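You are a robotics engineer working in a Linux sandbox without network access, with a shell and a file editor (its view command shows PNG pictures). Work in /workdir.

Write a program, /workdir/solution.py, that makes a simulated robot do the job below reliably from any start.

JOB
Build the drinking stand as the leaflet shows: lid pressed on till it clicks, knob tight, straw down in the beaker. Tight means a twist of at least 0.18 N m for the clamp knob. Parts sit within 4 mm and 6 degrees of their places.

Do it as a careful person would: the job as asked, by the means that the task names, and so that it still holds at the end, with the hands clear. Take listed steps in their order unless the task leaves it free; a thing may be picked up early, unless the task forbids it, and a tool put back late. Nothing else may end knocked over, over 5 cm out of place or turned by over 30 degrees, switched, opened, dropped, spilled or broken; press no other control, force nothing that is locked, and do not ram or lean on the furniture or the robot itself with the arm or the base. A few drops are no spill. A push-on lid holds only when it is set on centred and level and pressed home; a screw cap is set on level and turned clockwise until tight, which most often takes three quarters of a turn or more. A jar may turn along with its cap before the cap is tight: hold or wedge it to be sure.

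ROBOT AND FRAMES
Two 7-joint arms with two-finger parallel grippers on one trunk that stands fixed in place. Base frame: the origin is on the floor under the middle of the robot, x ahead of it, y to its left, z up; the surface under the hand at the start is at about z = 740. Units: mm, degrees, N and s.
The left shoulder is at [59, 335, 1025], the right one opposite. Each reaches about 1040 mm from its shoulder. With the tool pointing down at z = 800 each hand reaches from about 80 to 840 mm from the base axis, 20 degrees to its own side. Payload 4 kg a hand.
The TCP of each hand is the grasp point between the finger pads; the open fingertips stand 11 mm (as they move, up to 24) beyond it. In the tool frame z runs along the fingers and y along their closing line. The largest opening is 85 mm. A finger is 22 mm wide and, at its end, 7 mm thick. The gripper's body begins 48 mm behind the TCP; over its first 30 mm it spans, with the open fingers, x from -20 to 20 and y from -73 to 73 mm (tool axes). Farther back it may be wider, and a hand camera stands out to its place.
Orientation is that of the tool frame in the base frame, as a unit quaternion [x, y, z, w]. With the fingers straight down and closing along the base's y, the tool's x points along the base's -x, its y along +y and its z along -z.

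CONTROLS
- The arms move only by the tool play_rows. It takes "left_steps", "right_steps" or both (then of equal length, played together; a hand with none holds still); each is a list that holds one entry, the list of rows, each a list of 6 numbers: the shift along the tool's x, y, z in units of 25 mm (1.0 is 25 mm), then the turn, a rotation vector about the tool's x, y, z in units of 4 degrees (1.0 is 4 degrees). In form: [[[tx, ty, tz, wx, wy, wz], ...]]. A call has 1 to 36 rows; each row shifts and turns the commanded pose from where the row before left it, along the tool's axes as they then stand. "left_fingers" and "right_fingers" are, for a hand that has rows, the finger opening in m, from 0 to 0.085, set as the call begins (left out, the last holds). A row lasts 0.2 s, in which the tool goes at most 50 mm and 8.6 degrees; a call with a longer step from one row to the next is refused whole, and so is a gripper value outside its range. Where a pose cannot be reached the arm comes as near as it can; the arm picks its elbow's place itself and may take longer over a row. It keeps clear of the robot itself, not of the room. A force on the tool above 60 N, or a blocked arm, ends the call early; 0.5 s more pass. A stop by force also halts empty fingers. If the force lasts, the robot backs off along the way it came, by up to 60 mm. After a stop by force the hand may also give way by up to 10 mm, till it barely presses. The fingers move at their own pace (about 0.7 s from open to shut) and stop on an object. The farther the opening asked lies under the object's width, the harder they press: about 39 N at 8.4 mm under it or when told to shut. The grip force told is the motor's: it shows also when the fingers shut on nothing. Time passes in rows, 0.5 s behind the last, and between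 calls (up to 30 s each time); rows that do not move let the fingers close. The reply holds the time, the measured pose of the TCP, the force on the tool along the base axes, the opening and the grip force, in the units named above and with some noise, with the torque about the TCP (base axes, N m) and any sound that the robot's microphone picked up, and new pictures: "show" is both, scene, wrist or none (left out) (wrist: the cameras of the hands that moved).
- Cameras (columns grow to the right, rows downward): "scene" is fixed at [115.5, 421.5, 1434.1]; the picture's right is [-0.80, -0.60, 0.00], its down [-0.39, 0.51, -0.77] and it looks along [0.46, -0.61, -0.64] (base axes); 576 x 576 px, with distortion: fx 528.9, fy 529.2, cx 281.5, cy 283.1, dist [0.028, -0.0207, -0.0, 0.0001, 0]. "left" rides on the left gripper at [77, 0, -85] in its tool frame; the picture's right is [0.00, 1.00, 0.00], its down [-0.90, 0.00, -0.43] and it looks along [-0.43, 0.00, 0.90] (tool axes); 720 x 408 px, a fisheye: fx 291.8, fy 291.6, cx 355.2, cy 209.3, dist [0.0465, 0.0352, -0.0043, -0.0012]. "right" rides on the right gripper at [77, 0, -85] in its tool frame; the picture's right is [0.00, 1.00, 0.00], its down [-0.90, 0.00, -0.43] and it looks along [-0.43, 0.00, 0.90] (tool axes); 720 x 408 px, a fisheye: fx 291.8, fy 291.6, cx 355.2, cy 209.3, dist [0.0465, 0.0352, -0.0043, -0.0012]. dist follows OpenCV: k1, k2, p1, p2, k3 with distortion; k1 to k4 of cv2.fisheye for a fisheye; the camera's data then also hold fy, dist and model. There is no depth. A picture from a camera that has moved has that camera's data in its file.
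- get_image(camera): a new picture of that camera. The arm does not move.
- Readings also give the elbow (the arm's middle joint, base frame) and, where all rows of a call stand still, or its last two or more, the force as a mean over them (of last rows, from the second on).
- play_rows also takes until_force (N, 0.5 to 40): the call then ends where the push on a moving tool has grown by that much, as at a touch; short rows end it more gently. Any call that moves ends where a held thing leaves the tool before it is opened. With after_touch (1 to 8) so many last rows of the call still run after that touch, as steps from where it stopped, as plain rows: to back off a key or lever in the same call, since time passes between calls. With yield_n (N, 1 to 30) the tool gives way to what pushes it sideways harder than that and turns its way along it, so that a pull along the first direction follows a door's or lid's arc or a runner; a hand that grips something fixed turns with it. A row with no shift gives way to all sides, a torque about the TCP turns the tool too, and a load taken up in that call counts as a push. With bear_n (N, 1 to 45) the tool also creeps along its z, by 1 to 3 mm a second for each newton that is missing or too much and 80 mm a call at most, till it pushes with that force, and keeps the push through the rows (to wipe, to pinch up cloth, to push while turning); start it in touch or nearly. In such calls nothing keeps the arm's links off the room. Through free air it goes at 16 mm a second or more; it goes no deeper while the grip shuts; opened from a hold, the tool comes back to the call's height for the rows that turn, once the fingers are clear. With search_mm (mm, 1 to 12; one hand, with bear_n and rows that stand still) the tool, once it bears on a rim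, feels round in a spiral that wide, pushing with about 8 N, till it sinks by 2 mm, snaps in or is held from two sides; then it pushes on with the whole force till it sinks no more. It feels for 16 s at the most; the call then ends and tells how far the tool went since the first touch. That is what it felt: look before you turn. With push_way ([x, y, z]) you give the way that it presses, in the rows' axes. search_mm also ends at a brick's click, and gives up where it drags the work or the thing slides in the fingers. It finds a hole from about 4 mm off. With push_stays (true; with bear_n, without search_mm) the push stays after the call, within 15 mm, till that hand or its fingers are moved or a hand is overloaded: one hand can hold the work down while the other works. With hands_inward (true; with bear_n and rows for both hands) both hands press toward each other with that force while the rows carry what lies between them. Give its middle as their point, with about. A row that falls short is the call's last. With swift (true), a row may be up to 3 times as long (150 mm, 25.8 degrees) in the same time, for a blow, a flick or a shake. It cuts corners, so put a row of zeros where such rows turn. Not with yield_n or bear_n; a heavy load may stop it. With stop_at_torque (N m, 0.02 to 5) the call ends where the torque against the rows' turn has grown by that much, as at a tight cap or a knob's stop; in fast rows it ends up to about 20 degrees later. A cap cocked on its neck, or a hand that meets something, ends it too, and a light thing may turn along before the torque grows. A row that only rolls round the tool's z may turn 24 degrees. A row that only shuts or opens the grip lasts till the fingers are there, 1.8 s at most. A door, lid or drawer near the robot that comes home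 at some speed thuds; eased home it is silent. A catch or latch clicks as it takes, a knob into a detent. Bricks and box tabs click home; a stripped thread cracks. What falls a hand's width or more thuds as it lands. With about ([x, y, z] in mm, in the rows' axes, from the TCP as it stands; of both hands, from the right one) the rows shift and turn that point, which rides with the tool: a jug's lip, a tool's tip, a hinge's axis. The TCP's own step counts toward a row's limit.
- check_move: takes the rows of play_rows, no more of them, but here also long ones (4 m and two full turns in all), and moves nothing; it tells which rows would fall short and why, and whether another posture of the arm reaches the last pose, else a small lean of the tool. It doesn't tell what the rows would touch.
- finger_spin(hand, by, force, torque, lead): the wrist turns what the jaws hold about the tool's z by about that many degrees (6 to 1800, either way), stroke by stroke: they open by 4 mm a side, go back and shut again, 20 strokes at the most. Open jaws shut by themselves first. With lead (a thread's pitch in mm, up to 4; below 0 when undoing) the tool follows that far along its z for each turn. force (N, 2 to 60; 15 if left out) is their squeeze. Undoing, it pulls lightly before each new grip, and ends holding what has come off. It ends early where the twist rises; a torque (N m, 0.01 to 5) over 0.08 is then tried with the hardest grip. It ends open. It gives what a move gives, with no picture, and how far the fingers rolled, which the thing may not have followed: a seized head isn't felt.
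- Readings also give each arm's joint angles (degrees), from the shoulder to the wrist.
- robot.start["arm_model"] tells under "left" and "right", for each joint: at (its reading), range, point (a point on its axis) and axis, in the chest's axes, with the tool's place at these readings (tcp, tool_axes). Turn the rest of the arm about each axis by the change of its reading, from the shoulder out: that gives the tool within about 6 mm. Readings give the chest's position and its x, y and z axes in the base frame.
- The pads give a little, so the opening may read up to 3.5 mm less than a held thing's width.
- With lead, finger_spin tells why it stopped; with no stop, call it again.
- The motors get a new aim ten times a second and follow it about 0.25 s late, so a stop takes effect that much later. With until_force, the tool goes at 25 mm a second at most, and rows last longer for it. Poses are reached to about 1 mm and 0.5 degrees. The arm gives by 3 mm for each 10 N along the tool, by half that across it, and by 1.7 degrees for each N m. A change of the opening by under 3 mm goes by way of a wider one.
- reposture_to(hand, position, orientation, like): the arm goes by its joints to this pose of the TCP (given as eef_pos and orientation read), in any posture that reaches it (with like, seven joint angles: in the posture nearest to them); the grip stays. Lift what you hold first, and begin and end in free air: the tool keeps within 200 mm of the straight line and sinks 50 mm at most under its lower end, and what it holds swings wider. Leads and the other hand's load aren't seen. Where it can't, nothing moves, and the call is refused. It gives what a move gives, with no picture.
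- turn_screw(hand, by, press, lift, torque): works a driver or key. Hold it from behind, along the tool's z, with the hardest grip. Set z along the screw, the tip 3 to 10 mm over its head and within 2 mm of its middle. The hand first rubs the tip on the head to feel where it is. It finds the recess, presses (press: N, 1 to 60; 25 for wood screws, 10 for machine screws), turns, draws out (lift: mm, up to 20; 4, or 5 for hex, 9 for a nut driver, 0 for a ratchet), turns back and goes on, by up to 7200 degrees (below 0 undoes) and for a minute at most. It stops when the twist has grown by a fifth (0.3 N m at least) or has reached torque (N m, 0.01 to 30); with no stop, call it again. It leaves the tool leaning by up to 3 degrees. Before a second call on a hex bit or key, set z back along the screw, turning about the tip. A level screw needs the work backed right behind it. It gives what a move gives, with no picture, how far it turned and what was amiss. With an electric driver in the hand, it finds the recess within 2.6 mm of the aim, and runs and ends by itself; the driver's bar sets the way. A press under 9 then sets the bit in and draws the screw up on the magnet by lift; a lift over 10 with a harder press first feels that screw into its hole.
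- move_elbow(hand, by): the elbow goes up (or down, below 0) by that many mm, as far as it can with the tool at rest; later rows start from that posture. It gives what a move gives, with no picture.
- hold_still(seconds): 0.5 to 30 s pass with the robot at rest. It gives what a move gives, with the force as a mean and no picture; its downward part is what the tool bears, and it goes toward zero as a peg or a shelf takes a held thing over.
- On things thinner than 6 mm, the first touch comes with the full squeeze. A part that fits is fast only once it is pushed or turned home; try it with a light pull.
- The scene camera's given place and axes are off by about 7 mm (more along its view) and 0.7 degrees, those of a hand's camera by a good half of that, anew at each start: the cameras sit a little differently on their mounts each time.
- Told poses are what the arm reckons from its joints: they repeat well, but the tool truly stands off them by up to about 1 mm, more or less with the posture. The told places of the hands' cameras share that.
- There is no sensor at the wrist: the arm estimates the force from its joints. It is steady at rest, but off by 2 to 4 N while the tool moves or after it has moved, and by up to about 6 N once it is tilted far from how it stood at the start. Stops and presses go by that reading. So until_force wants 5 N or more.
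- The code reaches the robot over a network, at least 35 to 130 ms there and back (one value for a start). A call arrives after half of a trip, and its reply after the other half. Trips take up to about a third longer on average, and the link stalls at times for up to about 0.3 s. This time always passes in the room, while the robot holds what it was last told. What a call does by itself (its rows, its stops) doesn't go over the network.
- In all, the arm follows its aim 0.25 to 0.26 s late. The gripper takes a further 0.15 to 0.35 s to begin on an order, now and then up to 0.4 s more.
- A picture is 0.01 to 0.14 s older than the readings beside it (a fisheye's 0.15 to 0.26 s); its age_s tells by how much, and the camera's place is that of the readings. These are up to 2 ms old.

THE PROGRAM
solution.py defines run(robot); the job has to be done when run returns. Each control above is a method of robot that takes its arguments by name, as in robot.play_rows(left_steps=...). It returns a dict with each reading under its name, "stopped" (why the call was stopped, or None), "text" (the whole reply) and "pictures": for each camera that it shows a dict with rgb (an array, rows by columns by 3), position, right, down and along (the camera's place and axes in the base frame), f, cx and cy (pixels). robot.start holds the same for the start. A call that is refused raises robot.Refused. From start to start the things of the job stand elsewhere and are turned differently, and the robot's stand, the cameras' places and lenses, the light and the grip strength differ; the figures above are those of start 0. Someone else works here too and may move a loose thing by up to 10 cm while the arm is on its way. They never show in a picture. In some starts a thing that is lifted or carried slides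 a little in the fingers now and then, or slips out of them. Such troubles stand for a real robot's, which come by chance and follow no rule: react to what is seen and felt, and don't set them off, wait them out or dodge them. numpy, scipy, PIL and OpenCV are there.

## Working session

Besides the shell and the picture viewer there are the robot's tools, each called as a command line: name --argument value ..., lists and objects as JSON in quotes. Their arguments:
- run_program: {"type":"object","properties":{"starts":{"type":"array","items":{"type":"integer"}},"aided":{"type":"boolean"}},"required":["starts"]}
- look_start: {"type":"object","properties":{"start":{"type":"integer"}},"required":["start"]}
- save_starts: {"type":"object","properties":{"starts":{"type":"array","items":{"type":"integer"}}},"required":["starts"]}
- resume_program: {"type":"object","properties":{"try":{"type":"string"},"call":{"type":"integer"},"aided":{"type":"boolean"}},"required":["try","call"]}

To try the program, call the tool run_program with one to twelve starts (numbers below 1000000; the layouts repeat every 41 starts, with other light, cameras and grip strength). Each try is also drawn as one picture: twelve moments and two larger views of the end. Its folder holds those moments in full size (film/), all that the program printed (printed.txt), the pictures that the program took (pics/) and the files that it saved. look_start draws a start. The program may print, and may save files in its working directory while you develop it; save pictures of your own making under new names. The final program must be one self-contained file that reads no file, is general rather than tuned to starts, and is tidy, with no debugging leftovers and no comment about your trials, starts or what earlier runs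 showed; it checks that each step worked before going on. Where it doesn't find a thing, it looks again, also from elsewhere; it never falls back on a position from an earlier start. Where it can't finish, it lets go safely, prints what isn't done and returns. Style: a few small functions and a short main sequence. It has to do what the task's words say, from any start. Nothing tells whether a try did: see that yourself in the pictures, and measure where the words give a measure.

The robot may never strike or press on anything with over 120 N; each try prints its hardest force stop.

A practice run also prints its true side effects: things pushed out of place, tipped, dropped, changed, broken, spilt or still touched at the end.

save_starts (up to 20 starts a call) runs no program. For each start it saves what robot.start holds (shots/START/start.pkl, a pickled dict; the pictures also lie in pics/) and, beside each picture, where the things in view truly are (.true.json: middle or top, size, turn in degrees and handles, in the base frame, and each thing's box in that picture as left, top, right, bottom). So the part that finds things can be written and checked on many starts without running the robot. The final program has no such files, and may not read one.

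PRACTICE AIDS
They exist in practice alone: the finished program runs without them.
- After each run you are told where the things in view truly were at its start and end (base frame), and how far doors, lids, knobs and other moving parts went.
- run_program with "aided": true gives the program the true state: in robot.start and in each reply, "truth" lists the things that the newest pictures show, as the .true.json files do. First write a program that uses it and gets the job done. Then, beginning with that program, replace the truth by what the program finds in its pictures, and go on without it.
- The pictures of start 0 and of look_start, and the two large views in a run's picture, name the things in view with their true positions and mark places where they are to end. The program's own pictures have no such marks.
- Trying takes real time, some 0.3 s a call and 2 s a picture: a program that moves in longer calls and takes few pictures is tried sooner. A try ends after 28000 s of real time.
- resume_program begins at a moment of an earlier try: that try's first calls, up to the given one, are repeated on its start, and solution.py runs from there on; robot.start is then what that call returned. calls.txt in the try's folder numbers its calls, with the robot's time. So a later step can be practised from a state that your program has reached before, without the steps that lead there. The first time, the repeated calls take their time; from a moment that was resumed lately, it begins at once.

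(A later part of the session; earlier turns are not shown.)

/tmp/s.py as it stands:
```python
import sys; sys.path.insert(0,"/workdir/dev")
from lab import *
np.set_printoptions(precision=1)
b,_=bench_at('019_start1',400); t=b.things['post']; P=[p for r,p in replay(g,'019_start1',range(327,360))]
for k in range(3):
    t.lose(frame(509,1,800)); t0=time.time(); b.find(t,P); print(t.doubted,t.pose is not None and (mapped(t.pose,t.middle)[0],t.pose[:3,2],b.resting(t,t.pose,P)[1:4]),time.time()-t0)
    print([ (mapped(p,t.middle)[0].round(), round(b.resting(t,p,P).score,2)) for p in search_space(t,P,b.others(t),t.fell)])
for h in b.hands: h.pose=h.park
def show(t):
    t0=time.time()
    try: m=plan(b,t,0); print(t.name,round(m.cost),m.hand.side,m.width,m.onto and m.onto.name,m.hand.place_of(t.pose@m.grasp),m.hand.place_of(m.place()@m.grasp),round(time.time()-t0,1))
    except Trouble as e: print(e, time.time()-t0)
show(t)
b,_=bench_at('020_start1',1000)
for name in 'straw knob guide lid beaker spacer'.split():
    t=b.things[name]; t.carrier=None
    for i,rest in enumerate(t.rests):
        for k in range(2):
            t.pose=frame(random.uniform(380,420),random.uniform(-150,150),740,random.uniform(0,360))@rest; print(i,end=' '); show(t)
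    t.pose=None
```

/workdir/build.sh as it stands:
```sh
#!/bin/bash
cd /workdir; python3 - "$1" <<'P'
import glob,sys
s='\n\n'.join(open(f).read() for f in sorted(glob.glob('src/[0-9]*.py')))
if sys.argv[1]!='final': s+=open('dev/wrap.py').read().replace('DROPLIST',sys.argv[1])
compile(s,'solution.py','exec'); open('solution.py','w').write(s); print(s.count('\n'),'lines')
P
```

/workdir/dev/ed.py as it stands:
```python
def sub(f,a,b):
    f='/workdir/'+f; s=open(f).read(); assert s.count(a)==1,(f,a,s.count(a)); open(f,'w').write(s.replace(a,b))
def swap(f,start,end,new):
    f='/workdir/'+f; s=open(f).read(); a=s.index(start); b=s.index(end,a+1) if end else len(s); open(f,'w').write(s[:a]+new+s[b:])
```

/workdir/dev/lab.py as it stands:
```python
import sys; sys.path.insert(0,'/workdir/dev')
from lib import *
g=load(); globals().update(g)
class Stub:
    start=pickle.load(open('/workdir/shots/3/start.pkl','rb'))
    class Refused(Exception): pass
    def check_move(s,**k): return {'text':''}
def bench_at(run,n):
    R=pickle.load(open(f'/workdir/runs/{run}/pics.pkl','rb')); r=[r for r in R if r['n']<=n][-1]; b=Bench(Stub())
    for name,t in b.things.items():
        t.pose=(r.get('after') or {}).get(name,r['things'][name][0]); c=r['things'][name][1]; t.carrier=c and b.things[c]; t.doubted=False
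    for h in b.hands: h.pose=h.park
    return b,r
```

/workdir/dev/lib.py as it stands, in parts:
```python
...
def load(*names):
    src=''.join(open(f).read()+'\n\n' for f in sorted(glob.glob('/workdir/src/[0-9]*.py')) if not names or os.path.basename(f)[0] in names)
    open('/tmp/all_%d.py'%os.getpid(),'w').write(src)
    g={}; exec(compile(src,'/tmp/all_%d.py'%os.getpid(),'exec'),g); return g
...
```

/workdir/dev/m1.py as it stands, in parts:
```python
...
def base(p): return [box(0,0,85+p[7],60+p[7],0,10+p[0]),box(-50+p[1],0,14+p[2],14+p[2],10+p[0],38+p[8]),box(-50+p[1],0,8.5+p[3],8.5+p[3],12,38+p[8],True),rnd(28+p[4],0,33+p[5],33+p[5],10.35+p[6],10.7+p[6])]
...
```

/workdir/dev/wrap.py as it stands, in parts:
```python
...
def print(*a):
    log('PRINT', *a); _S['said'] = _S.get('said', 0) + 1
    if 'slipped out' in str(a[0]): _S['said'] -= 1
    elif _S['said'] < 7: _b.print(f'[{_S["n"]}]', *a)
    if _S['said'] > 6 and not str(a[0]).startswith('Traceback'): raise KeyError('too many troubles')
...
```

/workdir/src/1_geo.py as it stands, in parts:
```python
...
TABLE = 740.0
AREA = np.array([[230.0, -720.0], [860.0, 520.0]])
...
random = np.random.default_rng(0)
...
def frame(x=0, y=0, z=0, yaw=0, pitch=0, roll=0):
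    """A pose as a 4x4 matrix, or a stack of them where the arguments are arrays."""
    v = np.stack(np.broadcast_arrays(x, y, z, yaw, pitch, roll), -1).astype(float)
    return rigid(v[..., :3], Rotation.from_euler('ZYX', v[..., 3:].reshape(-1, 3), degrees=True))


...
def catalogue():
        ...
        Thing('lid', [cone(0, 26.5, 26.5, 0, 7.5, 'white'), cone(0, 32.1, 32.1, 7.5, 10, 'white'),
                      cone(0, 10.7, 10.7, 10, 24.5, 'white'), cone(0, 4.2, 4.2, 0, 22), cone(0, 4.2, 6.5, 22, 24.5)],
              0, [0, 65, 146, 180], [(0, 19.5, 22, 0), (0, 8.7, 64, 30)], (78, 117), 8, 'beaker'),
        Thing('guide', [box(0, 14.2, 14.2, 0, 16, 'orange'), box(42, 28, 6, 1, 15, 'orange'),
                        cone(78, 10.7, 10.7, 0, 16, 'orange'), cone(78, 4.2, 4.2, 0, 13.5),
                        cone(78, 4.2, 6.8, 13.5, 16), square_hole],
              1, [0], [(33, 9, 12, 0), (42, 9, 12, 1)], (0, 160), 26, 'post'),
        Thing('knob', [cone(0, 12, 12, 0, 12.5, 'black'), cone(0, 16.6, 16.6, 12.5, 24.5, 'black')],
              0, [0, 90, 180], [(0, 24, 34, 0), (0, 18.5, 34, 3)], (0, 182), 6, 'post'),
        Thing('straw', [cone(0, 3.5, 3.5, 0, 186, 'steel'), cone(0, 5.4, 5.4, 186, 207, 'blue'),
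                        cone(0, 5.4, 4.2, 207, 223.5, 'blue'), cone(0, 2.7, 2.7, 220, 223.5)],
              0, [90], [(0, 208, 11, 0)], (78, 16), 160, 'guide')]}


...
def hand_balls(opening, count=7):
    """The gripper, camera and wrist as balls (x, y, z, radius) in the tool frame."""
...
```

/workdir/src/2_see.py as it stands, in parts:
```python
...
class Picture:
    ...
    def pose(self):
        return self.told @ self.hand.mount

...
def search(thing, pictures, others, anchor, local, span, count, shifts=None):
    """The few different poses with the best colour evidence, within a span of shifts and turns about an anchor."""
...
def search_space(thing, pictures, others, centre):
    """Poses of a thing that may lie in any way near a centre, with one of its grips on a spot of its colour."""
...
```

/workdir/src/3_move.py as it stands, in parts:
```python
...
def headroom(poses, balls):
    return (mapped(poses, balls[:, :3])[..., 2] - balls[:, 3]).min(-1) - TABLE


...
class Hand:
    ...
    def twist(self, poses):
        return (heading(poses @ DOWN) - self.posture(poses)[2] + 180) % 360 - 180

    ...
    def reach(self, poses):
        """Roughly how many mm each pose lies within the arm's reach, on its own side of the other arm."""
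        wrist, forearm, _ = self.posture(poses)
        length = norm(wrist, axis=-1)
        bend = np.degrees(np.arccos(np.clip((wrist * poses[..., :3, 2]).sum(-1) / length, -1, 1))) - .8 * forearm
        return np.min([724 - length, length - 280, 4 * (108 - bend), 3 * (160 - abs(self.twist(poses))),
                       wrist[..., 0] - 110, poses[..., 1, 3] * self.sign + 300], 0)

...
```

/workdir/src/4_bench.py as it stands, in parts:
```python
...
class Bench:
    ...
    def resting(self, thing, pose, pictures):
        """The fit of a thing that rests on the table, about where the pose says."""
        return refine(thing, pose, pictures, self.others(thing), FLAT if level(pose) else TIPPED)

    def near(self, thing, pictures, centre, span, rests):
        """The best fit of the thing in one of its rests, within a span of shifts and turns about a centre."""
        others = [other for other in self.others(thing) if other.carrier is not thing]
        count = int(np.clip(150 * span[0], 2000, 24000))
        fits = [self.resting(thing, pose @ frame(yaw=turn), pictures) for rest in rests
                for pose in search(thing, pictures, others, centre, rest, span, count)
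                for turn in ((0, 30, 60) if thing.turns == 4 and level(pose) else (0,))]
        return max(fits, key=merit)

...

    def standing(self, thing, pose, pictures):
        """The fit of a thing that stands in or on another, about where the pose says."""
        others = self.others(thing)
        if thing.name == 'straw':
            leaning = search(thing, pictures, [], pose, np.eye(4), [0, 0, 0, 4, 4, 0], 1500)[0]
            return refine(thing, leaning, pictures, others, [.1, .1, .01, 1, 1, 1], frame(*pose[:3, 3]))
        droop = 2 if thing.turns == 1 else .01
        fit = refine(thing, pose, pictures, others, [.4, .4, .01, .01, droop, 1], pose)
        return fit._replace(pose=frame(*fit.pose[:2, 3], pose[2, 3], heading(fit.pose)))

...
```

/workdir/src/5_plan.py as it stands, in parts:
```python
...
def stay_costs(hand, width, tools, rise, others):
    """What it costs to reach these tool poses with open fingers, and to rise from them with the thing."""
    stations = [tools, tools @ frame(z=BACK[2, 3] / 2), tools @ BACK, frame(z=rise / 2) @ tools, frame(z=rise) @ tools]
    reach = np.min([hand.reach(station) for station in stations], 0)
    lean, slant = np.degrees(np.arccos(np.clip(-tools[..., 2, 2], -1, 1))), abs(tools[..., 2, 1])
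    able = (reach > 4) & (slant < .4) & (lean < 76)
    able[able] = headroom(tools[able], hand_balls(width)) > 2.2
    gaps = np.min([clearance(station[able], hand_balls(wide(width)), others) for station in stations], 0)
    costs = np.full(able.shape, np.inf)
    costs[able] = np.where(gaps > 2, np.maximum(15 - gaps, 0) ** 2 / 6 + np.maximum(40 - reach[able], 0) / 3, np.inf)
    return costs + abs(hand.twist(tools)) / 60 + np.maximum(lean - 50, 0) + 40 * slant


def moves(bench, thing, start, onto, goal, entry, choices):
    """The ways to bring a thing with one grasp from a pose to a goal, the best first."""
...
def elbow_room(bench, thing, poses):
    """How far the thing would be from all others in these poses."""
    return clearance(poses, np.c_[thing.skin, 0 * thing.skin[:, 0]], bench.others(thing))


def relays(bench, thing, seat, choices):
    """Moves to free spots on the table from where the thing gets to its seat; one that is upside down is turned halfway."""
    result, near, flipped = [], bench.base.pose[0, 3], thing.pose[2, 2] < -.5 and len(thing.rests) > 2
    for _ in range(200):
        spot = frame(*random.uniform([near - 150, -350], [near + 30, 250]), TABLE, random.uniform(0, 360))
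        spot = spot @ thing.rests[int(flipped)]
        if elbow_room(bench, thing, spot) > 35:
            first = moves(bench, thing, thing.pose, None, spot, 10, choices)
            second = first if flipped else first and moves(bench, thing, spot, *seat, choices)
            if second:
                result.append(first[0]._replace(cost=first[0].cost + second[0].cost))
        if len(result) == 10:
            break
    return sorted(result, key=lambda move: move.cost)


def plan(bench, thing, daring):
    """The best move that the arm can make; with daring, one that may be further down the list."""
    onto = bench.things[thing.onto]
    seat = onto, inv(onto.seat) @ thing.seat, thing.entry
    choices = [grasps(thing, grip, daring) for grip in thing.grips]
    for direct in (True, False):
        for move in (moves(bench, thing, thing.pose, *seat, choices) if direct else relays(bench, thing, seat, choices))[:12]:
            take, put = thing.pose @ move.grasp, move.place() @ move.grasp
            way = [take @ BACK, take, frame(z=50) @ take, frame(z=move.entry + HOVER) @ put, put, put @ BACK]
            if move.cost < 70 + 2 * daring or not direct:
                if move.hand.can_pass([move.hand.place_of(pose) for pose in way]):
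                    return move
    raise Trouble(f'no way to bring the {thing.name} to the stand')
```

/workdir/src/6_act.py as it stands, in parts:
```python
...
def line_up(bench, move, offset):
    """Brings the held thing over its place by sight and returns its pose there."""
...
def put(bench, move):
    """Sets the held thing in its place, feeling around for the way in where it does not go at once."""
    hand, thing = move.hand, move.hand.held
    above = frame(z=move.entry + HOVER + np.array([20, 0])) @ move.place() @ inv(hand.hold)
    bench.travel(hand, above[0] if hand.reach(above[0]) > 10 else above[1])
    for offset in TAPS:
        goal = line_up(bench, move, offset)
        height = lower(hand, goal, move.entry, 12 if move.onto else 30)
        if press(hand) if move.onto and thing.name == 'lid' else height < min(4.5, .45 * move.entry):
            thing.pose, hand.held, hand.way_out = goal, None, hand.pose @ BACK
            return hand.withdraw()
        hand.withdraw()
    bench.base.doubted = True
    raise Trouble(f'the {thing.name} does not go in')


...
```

```bash
cd /workdir; cat > /tmp/e.py <<'EOF'
import sys; sys.path.insert(0,'/workdir/dev')
from ed import *
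G,S,M,B,P,A='src/1_geo.py','src/2_see.py','src/3_move.py','src/4_bench.py','src/5_plan.py','src/6_act.py'
sub(G,"[(0, 24, 34, 0), (0, 18.5, 34, 3)]","[(0, 24, 34, 0), (0, 4, 24, 25), (0, 18.5, 34, 3)]")
swap(B,"    def near(","    def standing(",'''    def best(self, thing, poses, pictures):
        """The best fit from several rough poses, each tried at a few turns where the thing is square."""
        turns = frame(yaw=[0, 30, 60] if thing.turns == 4 else [0])
        fit = max((self.resting(thing, start, pictures) for pose in poses for start in pose @ turns), key=merit)
        return max(fit, self.resting(thing, fit.pose, pictures), key=merit)

    def near(self, thing, pictures, centre, span, rests):
        """The best fit of the thing in one of its rests, within a span of shifts and turns about a centre."""
        others = [other for other in self.others(thing) if other.carrier is not thing]
        count = int(np.clip(150 * span[0], 2000, 24000))
        return self.best(thing, [pose for rest in rests for pose in search(thing, pictures, others, centre, rest, span, count)], pictures)

    def anywhere(self, thing, pictures, rests):
        """The best fit all over the table and, for a thing that fell, on and against other things as well."""
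        if thing.name == 'leaflet':
            return self.near(thing, pictures, frame(850, 0, TABLE), [200, 400, 0, 0, 0, 30], rests)
        fits = [self.near(thing, pictures, frame(*AREA.mean(0), TABLE), [*(AREA[1] - AREA[0]) / 2, 0, 0, 0, 180], rests)]
        if thing.fell is not None:
            fits += [self.near(thing, pictures, frame(*thing.fell, TABLE + 6), [160, 160, 8, 18, 18, 180], rests),
                     self.best(thing, search_space(thing, pictures, self.others(thing), thing.fell), pictures)]
        return max(fits, key=merit)

''')
swap(P,"def relays(","def plan(",'''def relays(bench, thing, seat, choices):
    """Moves to free spots on the table; first those from where the thing can be brought straight to its seat."""
    result, near = [], bench.base.pose[0, 3]
    rests = [rest for rest in thing.rests[:2] if rest[2, 2] > thing.pose[2, 2] - .6] or thing.rests
    for _ in range(300):
        spot = frame(*random.uniform([near - 180, -350], [near + 30, 250]), TABLE, random.uniform(0, 360)) @ random.choice(rests)
        first = elbow_room(bench, thing, spot) > 45 and moves(bench, thing, thing.pose, None, spot, 10, choices)
        if first:
            second = moves(bench, thing, spot, *seat, choices)
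            result.append(first[0]._replace(cost=first[0].cost + (second[0].cost if second else 200)))
        if len(result) == 16:
            break
    return sorted(result, key=lambda move: move.cost)


''')
sub(P,"""    able = (reach > 4) & (slant < .4) & (lean < 76)
    able[able] = headroom(tools[able], hand_balls(width)) > 2.2
""","""    able, room = (reach > 4) & (slant < .4) & (lean < 82), np.zeros(reach.shape)
    room[able] = headroom(tools[able], hand_balls(width))
    able &= room > .5
""")
sub(P,"return costs + abs(hand.twist(tools)) / 60 + np.maximum(lean - 50, 0) + 40 * slant","return costs + abs(hand.twist(tools)) / 60 + np.maximum(lean - 50, 0) / 2 + 40 * slant + 6 * (room < 2.2)")
sub(A,"        goal = line_up(bench, move, offset)\n","        goal = line_up(bench, move, np.multiply(offset, 2.2 if thing.name == 'straw' else 1))\n")
EOF
python3 /tmp/e.py; sed -i 's/^    print(\[ (mapped.*$//' /tmp/s.py; python3 /tmp/s.py
```

```text
False (array([624.1, -79.9, 755.6]), array([ 1. ,  0.1, -0.1]), (np.float64(1.243918254340012), np.float64(0.8011026969385188), 984)) 7.498803377151489
False (array([624.1, -79.9, 755.6]), array([ 1. ,  0.1, -0.1]), (np.float64(1.2430573992388911), np.float64(0.8000378620769382), 983)) 7.251408815383911
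False (array([624.1, -79.9, 755.6]), array([ 1. ,  0.1, -0.1]), (np.float64(1.2211283033941487), np.float64(0.7997476363921331), 984)) 7.126712799072266
no way to bring the post to the stand 0.8294432163238525
0 straw 50 right 11 guide [322.4 157.4 768.7 -50.8 -20.    0. ] [510.2 -92.2 972.5 -91.   70.    0. ] 0.4
0 straw 61 left 11 guide [ 306.5 -110.1  768.7   -2.5  -20.     0. ] [511.  -45.7 972.5  89.   70.   -0. ] 0.4
0 knob 3 right 34 post [419.3 -17.9 772.5 -10.5   0.    0. ] [ 510.8    9.5  954.5 -120.1    0.    -0. ] 1.3
0 knob 1 right 34 post [392.5  24.4 772.5 -90.2   0.    0. ] [ 510.8    9.5  954.5 -120.1    0.    -0. ] 1.2
1 no way to bring the knob to the stand 1.3303511142730713
1 no way to bring the knob to the stand 1.4851799011230469
2 no way to bring the knob to the stand 1.4863333702087402
2 no way to bring the knob to the stand 1.4622442722320557
0 guide 19 left 12 post [408.5 -21.  767.7 224.5   0.    0. ] [510.7 -23.5 927.7  89.9  -0.    0. ] 0.3
0 guide 20 right 12 post [408.5 -17.8 767.7 -76.    0.    0. ] [ 510.7  -23.5  927.7 -270.1   -0.     0. ] 0.3
0 lid 21 right 22 beaker [394.3   6.7 781.  -93.4   0.    0. ] [ 511.6  -67.9  897.9 -120.1    0.    -0. ] 1.2
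0 lid 21 left 22 beaker [ 400.8 -136.8  781.   104.     0.     0. ] [511.6 -67.9 897.9 119.9  -0.   -0. ] 1.2
1 lid 47 right 64 beaker [394.6  80.8 772.6 -31.3  15.   -0. ] [ 512.8  -69.9  867.7 -240.1  -50.    -0. ] 1.0
1 lid 27 left 22 beaker [393.9 109.6 786.5 242.5 -55.    0. ] [509.7 -64.6 897.6 119.9  10.   -0. ] 0.9
2 no way to bring the lid to the stand 1.1352698802947998
2 no way to bring the lid to the stand 1.1426165103912354
3 no way to bring the lid to the stand 1.0876100063323975
3 no way to bring the lid to the stand 1.1056435108184814
0 beaker 9 right 57 base [ 388.4 -106.3  841.8  -96.2    0.     0. ] [ 511.2  -68.2  853.8 -120.1   -0.     0. ] 0.9
0 beaker 9 right 57 base [ 411.1  149.1  841.8 -112.6    0.     0. ] [ 511.2  -68.2  853.8 -120.1   -0.     0. ] 1.0
1 beaker 34 right 57 base [410.8  92.5 772.9 -47.1  18.    0. ] [ 513.4  -72.1  845.6 -240.1  -70.    -0. ] 0.8
1 beaker 40 right 57 base [408.8 -24.4 772.9 -84.   18.    0. ] [ 513.4  -72.1  845.6 -240.1  -70.    -0. ] 0.8
2 no way to bring the beaker to the stand 0.9861171245574951
2 no way to bring the beaker to the stand 0.8741788864135742
0 spacer 6 right 24 post [ 418.5 -123.2  830.3 -103.7    0.     0. ] [510.8   9.5 890.3 -90.1   0.   -0. ] 0.5
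0 spacer 6 right 24 post [ 414.2 -141.6  830.3 -111.1    0.     0. ] [510.8   9.5 890.3 -90.1   0.   -0. ] 0.4
1 spacer 49 right 24 post [421.6  86.9 769.2 -22.5  20.   -0. ] [ 510.8   -7.8  876.3 -270.1  -70.     0. ] 0.3
1 spacer 34 left 24 post [374.7 -63.  767.9  36.4 -30.    0. ] [510.8  25.4 890.2  89.9  60.    0. ] 0.3
```

```bash
cd /workdir; sed -i 's/elbow_room(bench, thing, spot) > 45/elbow_room(bench, thing, spot) > 39/' src/5_plan.py; sed -i 's/for k in range(3):/for k in range(1):/; s/for name in .*/for name in "knob lid beaker".split():/; s/for i,rest in enumerate(t.rests):/for i,rest in list(enumerate(t.rests))[1:]:/' /tmp/s.py; python3 /tmp/s.py
```

```text
False (array([624.1, -79.9, 755.6]), array([ 1. ,  0.1, -0.1]), (np.float64(1.243918254340012), np.float64(0.8011026969385188), 984)) 7.5455100536346436
post 75 right 16 None [ 674.2  -74.   767.8 -173.5    2.8    1.3] [ 445.2 -364.7  768.7 -256.4    8.     0. ] 12.3
1 knob 228 right 34 None [405.7  65.9 769.3 -62.8  20.    0. ] [ 397.   130.5  769.3 -131.1   20.     0. ] 45.8
1 knob 33 right 34 None [ 419.6 -157.8  767.  -256.9  -40.     0. ] [375.4 174.  772.7 -92.   50.    0. ] 34.3
2 knob 265 right 34 None [ 383.2 -131.7  764.   -98.4  -40.     0. ] [426.6 169.4 771.7 -96.5  50.    0. ] 44.9
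2 knob 266 left 34 None [388.5 -64.6 764.   55.4 -40.   -0. ] [ 382.7 -229.9  771.7  105.5   50.     0. ] 47.0
1 lid 56 left 64 beaker [ 417.7 -132.5  772.7   44.7    5.     0. ] [509.3 -69.2 867.2  29.9 -60.    0. ] 1.4
1 lid 47 left 64 beaker [ 414.4 -136.9  772.6   83.2   15.     0. ] [509.5 -69.  867.7  29.9 -50.    0. ] 1.4
2 lid 103 right 64 None [384.  -18.8 761.8   1.4 -26.    0. ] [ 415.1 -294.   771.4 -100.6   55.     0. ] 27.9
2 lid 118 right 64 None [ 401.7   -3.6  772.6 -101.7  -26.     0. ] [ 442.6  179.   778.2 -104.6   55.     0. ] 27.3
3 lid 112 left 64 None [405.9 147.2 759.8  98.9  60.    0. ] [380.2 251.5 774.2 239.1 -55.   -0. ] 41.1
3 lid 118 left 64 None [393.5 -49.8 763.6  51.4 -50.    0. ] [434.6 111.3 774.7  72.9  65.    0. ] 38.2
1 beaker 77 left 51 None [409.9 -33.1 777.  108.2  -8.    0. ] [388.7 133.5 777.   70.3  -8.    0. ] 23.3
1 beaker 51 left 57 None [433.6 -50.2 773.1  30.9 -12.   -0. ] [489.  195.  773.1 230.3 -12.    0. ] 31.6
2 beaker 53 right 57 None [405.2 117.2 762.4 -96.4  60.    0. ] [ 375.2 -226.5  772.4  -77.8  -32.     0. ] 29.8
2 beaker 52 right 57 None [394.7 132.7 762.4 -97.8  60.    0. ] [383.4 -68.1 772.4 -90.2 -32.   -0. ] 33.3
```

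```bash
cd /workdir; ./build.sh "post ring spacer beaker lid guide knob straw"
```

```text
1216 lines
```

run_program --starts '[9,10,11,12]' --aided true

```text
start 9: the program ran to its end; ended at 335 s after 185 calls; force stops 0; side effects: none; picture: runs/021_start9/film.png
truly, at the start (base frame, mm): square post middle [679.0, -377.0, 831.0], turned -91.0 degrees; beaker ring middle [523.0, 39.0, 748.0], turned 66.0 degrees; spacer tube middle [721.0, -34.0, 790.0], turned -59.0 degrees; slim beaker middle [647.0, -21.0, 796.0], turned 24.0 degrees; straw guide middle [504.0, -269.0, 748.0], turned -179.0 degrees; steel straw middle [677.0, -445.0, 857.0], turned -91.0 degrees; beaker lid middle [505.0, 184.0, 752.0], turned -18.0 degrees; clamp knob middle [666.0, -599.0, 752.0], turned -116.0 degrees; stand base middle [660.0, -190.0, 759.0], turned -90.0 degrees; parts block middle [678.0, -407.0, 755.0], turned -91.0 degrees
truly, at the end (base frame, mm): square post middle [667.0, -313.0, 826.0], turned -122.0 degrees; beaker ring middle [523.0, 39.0, 748.0], turned 66.0 degrees; spacer tube middle [721.0, -34.0, 790.0], turned -59.0 degrees; slim beaker middle [647.0, -21.0, 796.0], turned 24.0 degrees; straw guide middle [504.0, -269.0, 748.0], turned -179.0 degrees; steel straw middle [677.0, -445.0, 857.0], turned -91.0 degrees; beaker lid middle [505.0, 184.0, 752.0], turned -18.0 degrees; clamp knob middle [666.0, -599.0, 752.0], turned -116.0 degrees; tomato pizza slice middle [570.0, 670.0, 763.0], turned -87.0 degrees
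[131] Trouble: the post is not to be seen.
[183] Trouble: no way to bring the post to the stand.
[184] Trouble: no way to bring the post to the stand.
[184] Trouble: no way to bring the post to the stand.
[184] Trouble: no way to bring the post to the stand.
[184] Trouble: no way to bring the post to the stand.
KeyError('too many troubles')
!post (826, 0) | cpu 81

start 10: the program ran to its end; ended at 832 s after 442 calls; force stops 0; side effects: none; picture: runs/021_start10/film.png
truly, at the start (base frame, mm): square post middle [575.0, -237.0, 831.0], turned -88.0 degrees; beaker ring middle [359.0, 135.0, 748.0], turned -28.0 degrees; spacer tube middle [551.0, 181.0, 790.0], turned -55.0 degrees; slim beaker middle [500.0, 108.0, 796.0], turned 123.0 degrees; straw guide middle [340.0, -270.0, 748.0], turned -100.0 degrees; steel straw middle [577.0, -305.0, 857.0], turned -88.0 degrees; beaker lid middle [447.0, 254.0, 752.0], turned 25.0 degrees; clamp knob middle [501.0, -240.0, 752.0], turned -175.0 degrees; parts block middle [577.0, -267.0, 755.0], turned -88.0 degrees; stand base middle [510.0, -40.0, 759.0], turned -90.0 degrees; leaflet middle [765.0, -52.0, 873.0], turned -93.0 degrees
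truly, at the end (base frame, mm): square post middle [541.0, -115.0, 836.0], turned -88.0 degrees; beaker ring middle [359.0, 135.0, 748.0], turned -28.0 degrees; spacer tube middle [551.0, 181.0, 790.0], turned -55.0 degrees; slim beaker middle [500.0, 108.0, 796.0], turned 123.0 degrees; straw guide middle [340.0, -270.0, 748.0], turned -100.0 degrees; steel straw middle [577.0, -305.0, 857.0], turned -88.0 degrees; beaker lid middle [447.0, 254.0, 752.0], turned 25.0 degrees; clamp knob middle [501.0, -240.0, 752.0], turned -175.0 degrees; parts block middle [577.0, -267.0, 755.0], turned -88.0 degrees; leaflet middle [765.0, -52.0, 873.0], turned -93.0 degrees; stand base middle [510.0, -40.0, 759.0], turned -90.0 degrees
[127] Trouble: the post is not to be seen.
[179] Trouble: the post is not to be seen.
[231] Trouble: the post is not to be seen.
[285] Trouble: the post is not to be seen.
[337] Trouble: the post is not to be seen.
[389] Trouble: the post is not to be seen.
KeyError('too many troubles')
!post (836, 0) | cpu 147

start 11: the program ran to its end; ended at 1403 s after 808 calls; force stops 0; side effects: none; picture: runs/021_start11/film.png
truly, at the start (base frame, mm): square post middle [518.0, -259.0, 831.0], turned -56.0 degrees; beaker ring middle [344.0, -163.0, 748.0], turned -127.0 degrees; spacer tube middle [543.0, 73.0, 790.0], turned -85.0 degrees; slim beaker middle [355.0, 61.0, 796.0], turned 85.0 degrees; straw guide middle [432.0, -529.0, 748.0], turned 47.0 degrees; steel straw middle [555.0, -316.0, 857.0], turned -56.0 degrees; beaker lid middle [362.0, 199.0, 752.0], turned -173.0 degrees; clamp knob middle [623.0, -399.0, 752.0], turned -166.0 degrees; parts block middle [535.0, -284.0, 755.0], turned -56.0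 degrees; stand base middle [510.0, -90.0, 759.0], turned -90.0 degrees; leaflet middle [764.0, -49.0, 873.0], turned -99.0 degrees
truly, at the end (base frame, mm): square post middle [510.0, -40.0, 839.0], turned 90.0 degrees; beaker ring middle [509.0, -89.0, 792.0], turned -90.0 degrees; spacer tube middle [510.0, -40.0, 850.0], turned 180.0 degrees; straw guide middle [432.0, -529.0, 748.0], turned 47.0 degrees; steel straw middle [555.0, -316.0, 857.0], turned -56.0 degrees; beaker lid middle [362.0, 199.0, 752.0], turned -173.0 degrees; clamp knob middle [623.0, -399.0, 752.0], turned -166.0 degrees; parts block middle [535.0, -284.0, 755.0], turned -56.0 degrees; leaflet middle [764.0, -49.0, 873.0], turned -99.0 degrees; stand base middle [510.0, -90.0, 759.0], turned -90.0 degrees
[404] Trouble: the spacer is not where it was.
[544] Trouble: the beaker is not to be seen.
[596] Trouble: the beaker is not to be seen.
[648] Trouble: the beaker is not to be seen.
[700] Trouble: the beaker is not to be seen.
[752] Trouble: the beaker is not to be seen.
KeyError('too many troubles')
!post (758, 87) po-1.4 po21.7 po-2.7 !ring (748, 0) ri-0.7 ri0.1 !spacer (790, 0) sp0.1 !beaker (62, 101) | cpu 211

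start 12: the program ran to its end; ended at 217 s after 118 calls; force stops 0; side effects: none; picture: runs/021_start12/film.png
truly, at the start (base frame, mm): square post middle [705.0, -246.0, 831.0], turned -96.0 degrees; beaker ring middle [538.0, 190.0, 748.0], turned 87.0 degrees; spacer tube middle [746.0, 180.0, 790.0], turned -104.0 degrees; slim beaker middle [635.0, 321.0, 796.0], turned -1.0 degrees; straw guide middle [463.0, -15.0, 748.0], turned -145.0 degrees; steel straw middle [697.0, -314.0, 857.0], turned -96.0 degrees; beaker lid middle [399.0, 186.0, 752.0], turned -75.0 degrees; clamp knob middle [423.0, -378.0, 752.0], turned -113.0 degrees; stand base middle [610.0, 10.0, 759.0], turned -90.0 degrees; parts block middle [702.0, -276.0, 755.0], turned -96.0 degrees
truly, at the end (base frame, mm): square post middle [622.0, 97.0, 758.0], turned -85.0 degrees; beaker ring middle [538.0, 190.0, 748.0], turned 87.0 degrees; spacer tube middle [746.0, 180.0, 790.0], turned -104.0 degrees; slim beaker middle [635.0, 321.0, 796.0], turned -1.0 degrees; straw guide middle [463.0, -15.0, 748.0], turned -145.0 degrees; steel straw middle [696.0, -314.0, 857.0], turned -96.0 degrees; beaker lid middle [399.0, 186.0, 752.0], turned -75.0 degrees; clamp knob middle [423.0, -378.0, 752.0], turned -113.0 degrees
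[114] Trouble: no way to bring the post to the stand.
[117] Trouble: no way to bring the post to the stand.
[117] Trouble: no way to bring the post to the stand.
[117] Trouble: no way to bring the post to the stand.
[117] Trouble: no way to bring the post to the stand.
[117] Trouble: no way to bring the post to the stand.
KeyError('too many troubles')
!post (758, 97) | cpu 108
```

```bash
cd /workdir; for s in 9 10 11 12; do echo == $s; grep -E "FORCED|LANDED|find post|PLAN post|find beaker (DOUBT)|check" runs/021_start$s/log.txt | cut -c1-170 | head -16; done
```

```text
== 9
[31] find post  block [ 678.1 -376.5  745. ] [ 0. -0.  1.] 0.26/0.20 0.25/0.12 1.17/0.75 n947
[62] PLAN post right cost 5 onto base take [ 678.1 -376.5  892.7  -92.3    0.     0. ] put [ 659.8 -139.9  900.7 -179.9   -0.    -0. ]
[75] FORCED DROP post [ 673.4 -325.   973.6]
[77] LANDED post ([667.0, -313.0, 826.0], 0)
[105] find post DOUBT None None None 0.27/0.20 0.30/0.17 0.23/0.17 0.59/0.29 0.47/0.24 n890
[131] find post DOUBT None None None 0.27/0.24 0.25/0.12 0.23/0.12 0.41/0.12 0.41/0.13 n841
[157] find post DOUBT None None None 0.25/0.21 0.27/0.14 0.18/0.11 0.59/0.29 0.51/0.25 n779
[183] find post  None [ 809.4 -306.6  756.3] [0.2 1.  0. ] 0.29/0.22 0.23/0.11 0.13/0.09 0.56/0.28 0.48/0.26 n875
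[183] find post  None [ 802.4 -348.1  755.2] [0.2 1.  0. ] 0.30/0.23 0.23/0.11 0.13/0.09 0.96/0.52 0.56/0.29 n879
== 10
[27] find post  block [ 575.5 -238.1  745. ] [ 0. -0.  1.] 0.24/0.22 0.24/0.16 0.86/0.61 n1153
[58] PLAN post right cost 5 onto base take [ 575.5 -238.1  892.7  -87.1    0.     0. ] put [510.1   9.  900.7 -89.9  -0.   -0. ]
[71] FORCED DROP post [ 548.  -133.7  985. ]
[73] LANDED post ([541.0, -115.0, 836.0], 0)
[101] find post DOUBT None None None 0.38/0.28 0.25/0.14 0.26/0.16 0.48/0.18 0.51/0.16 n847
[127] find post DOUBT None None None 0.37/0.29 0.25/0.16 0.16/0.13 0.49/0.21 0.49/0.20 n729
[153] find post DOUBT None None None 0.33/0.34 0.24/0.15 0.17/0.14 0.34/0.17 0.27/0.12 n440
[179] find post DOUBT None None None 0.33/0.32 0.24/0.17 0.09/0.08 0.44/0.16 0.27/0.14 n578
[205] find post DOUBT None None None 0.32/0.25 0.26/0.17 0.20/0.15 0.68/0.21 0.47/0.22 n845
[231] find post DOUBT None None None 0.33/0.31 0.24/0.17 0.08/0.10 0.38/0.12 0.33/0.11 n864
[259] find post DOUBT None None None 0.28/0.25 0.23/0.16 0.12/0.11 0.35/0.16 0.28/0.14 n283
[285] find post DOUBT None None None 0.30/0.28 0.26/0.16 0.18/0.14 0.40/0.17 0.44/0.15 n750
[311] find post DOUBT None None None 0.35/0.33 0.15/0.10 0.15/0.13 0.50/0.19 0.50/0.17 n853
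[337] find post DOUBT None None None 0.35/0.29 0.26/0.20 0.19/0.14 0.46/0.16 0.31/0.11 n715
[363] find post DOUBT None None None 0.30/0.41 0.23/0.17 0.14/0.13 0.59/0.22 0.62/0.22 n582
[389] find post DOUBT None None None 0.35/0.27 0.20/0.14 0.11/0.09 0.55/0.20 0.55/0.22 n453
== 11
[31] find post  block [ 518.5 -258.3  745. ] [ 0. -0.  1.] 0.37/0.27 0.36/0.19 1.18/0.74 n1053
[62] PLAN post right cost 5 onto base take [ 518.5 -258.3  892.7  -56.1    0.     0. ] put [511.2 -39.  900.7 -90.1   0.    0. ]
[75] FORCED DROP post [ 514.7 -177.8  975.1]
[77] LANDED post ([448.0, -9.0, 758.0], 87)
[105] find post  None [373.2 -48.9 753.3] [0.9 0.5 0.1] 0.41/0.33 0.32/0.18 0.10/0.08 1.22/0.76 0.74/0.41 n655
[117] find post  None [372.4 -48.7 751.8] [0.9 0.5 0.1] 0.25/0.24 0.00/0.00 0.00/0.00 1.30/0.73 0.73/0.36 n343
[118] check left hand would fall short: row 7, 8, 9, 10, 11, 12 (row 7: the arm would meet the other arm; short by 19.0 mm and 25.0 degrees; another posture of the arm re
[119] check left hand would fall short: row 7, 8, 9, 10, 11, 12 (row 7: the arm would meet the other arm; short by 18.0 mm and 25.0 degrees; another posture of the arm re
[120] check left hand would fall short: row 7, 8, 9, 10, 11, 12 (row 7: the arm would meet the other arm; short by 20.0 mm and 25.0 degrees; another posture of the arm re
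[121] check left hand would fall short: row 6, 7, 8, 9, 10, 11, 12, 13, 14 (row 6: the arm would meet the other arm; short by 7.0 mm and 17.0 degrees; another posture of 
[122] check left hand would fall short: row 6, 7, 8, 9, 10, 11, 12, 13, 14 (row 6: the arm would meet the other arm; short by 8.0 mm and 17.0 degrees; another posture of 
[123] check left hand would fall short: row 4, 5, 6, 7, 8, 9, 10, 11, 12 (row 4: the arm would meet the other arm; short by 26.0 mm and 7.0 degrees; another posture of th
[124] check left hand would fall short: row 4, 5, 6, 7, 8, 9, 10, 11 (row 4: the arm would meet the other arm; short by 28.0 mm and 8.0 degrees; another posture of the ar
[125] check left hand would fall short: row 3, 4, 5, 6, 7 (row 3: the arm would meet the other arm; short by 101.0 mm and 7.0 degrees; another posture of the arm reaches 
[126] check left hand would fall short: row 3, 4, 5, 6, 7 (row 3: the arm would meet the other arm; short by 101.0 mm and 7.0 degrees; another posture of the arm reaches 
[127] check left hand would fall short: row 3, 4, 5, 6 (row 3: the arm would meet the other arm; short by 101.0 mm and 7.0 degrees; another posture of the arm reaches the
== 12
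[27] find post  block [ 702.7 -244.7  745. ] [ 0. -0.  1.] 0.21/0.20 1.02/0.72 0.32/0.13 n985
[58] PLAN post right cost 11 onto base take [ 696.5 -244.2  878.4 -185.3   40.    -0. ] put [608.1  53.7 886.4 -89.9  40.   -0. ]
[71] FORCED DROP post [624.7  -3.  972.2]
[73] LANDED post ([622.0, 97.0, 758.0], 97)
[101] find post  None [670.5  27.2 768.7] [-0.6  0.8 -0.1] 0.34/0.27 0.21/0.15 0.26/0.13 0.46/0.20 0.43/0.23 n1022
[114] find post  None [709.9   6.7 870.6] [ 0.6 -0.7 -0.2] 0.27/0.23 0.00/0.00 0.00/0.00 1.14/0.59 0.33/0.06 n346
```

```bash
cd /workdir; python3 - <<'EOF'
import pickle
for s in (9,10,12):
    R=pickle.load(open(f'runs/021_start{s}/pics.pkl','rb')); print(s,[(r['n'],r['side'][0]) for r in R][12:40])
EOF
```

```text
9 [(66, 'r'), (70, 'r'), (84, 'l'), (88, 'l'), (92, 'l'), (97, 'r'), (101, 'r'), (105, 'r'), (110, 'l'), (114, 'l'), (118, 'l'), (123, 'r'), (127, 'r'), (131, 'r'), (136, 'l'), (140, 'l'), (144, 'l'), (149, 'r'), (153, 'r'), (157, 'r'), (162, 'l'), (166, 'l'), (170, 'l'), (175, 'r'), (179, 'r'), (183, 'r')]
10 [(62, 'r'), (66, 'r'), (80, 'l'), (84, 'l'), (88, 'l'), (93, 'r'), (97, 'r'), (101, 'r'), (106, 'l'), (110, 'l'), (114, 'l'), (119, 'r'), (123, 'r'), (127, 'r'), (132, 'l'), (136, 'l'), (140, 'l'), (145, 'r'), (149, 'r'), (153, 'r'), (158, 'l'), (162, 'l'), (166, 'l'), (171, 'r'), (175, 'r'), (179, 'r'), (184, 'l'), (188, 'l')]
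12 [(62, 'r'), (66, 'r'), (80, 'l'), (84, 'l'), (88, 'l'), (93, 'r'), (97, 'r'), (101, 'r'), (106, 'l'), (110, 'l'), (114, 'l')]
```

```bash
cd /workdir; python3 dev/show.py 021_start9 97,101,105,123 1; cp /tmp/m.png /tmp/m1.png; python3 dev/show.py 021_start12 97,101,110,114 1;  cp /tmp/m.png /tmp/m2.png
```

```text
(no output)
```

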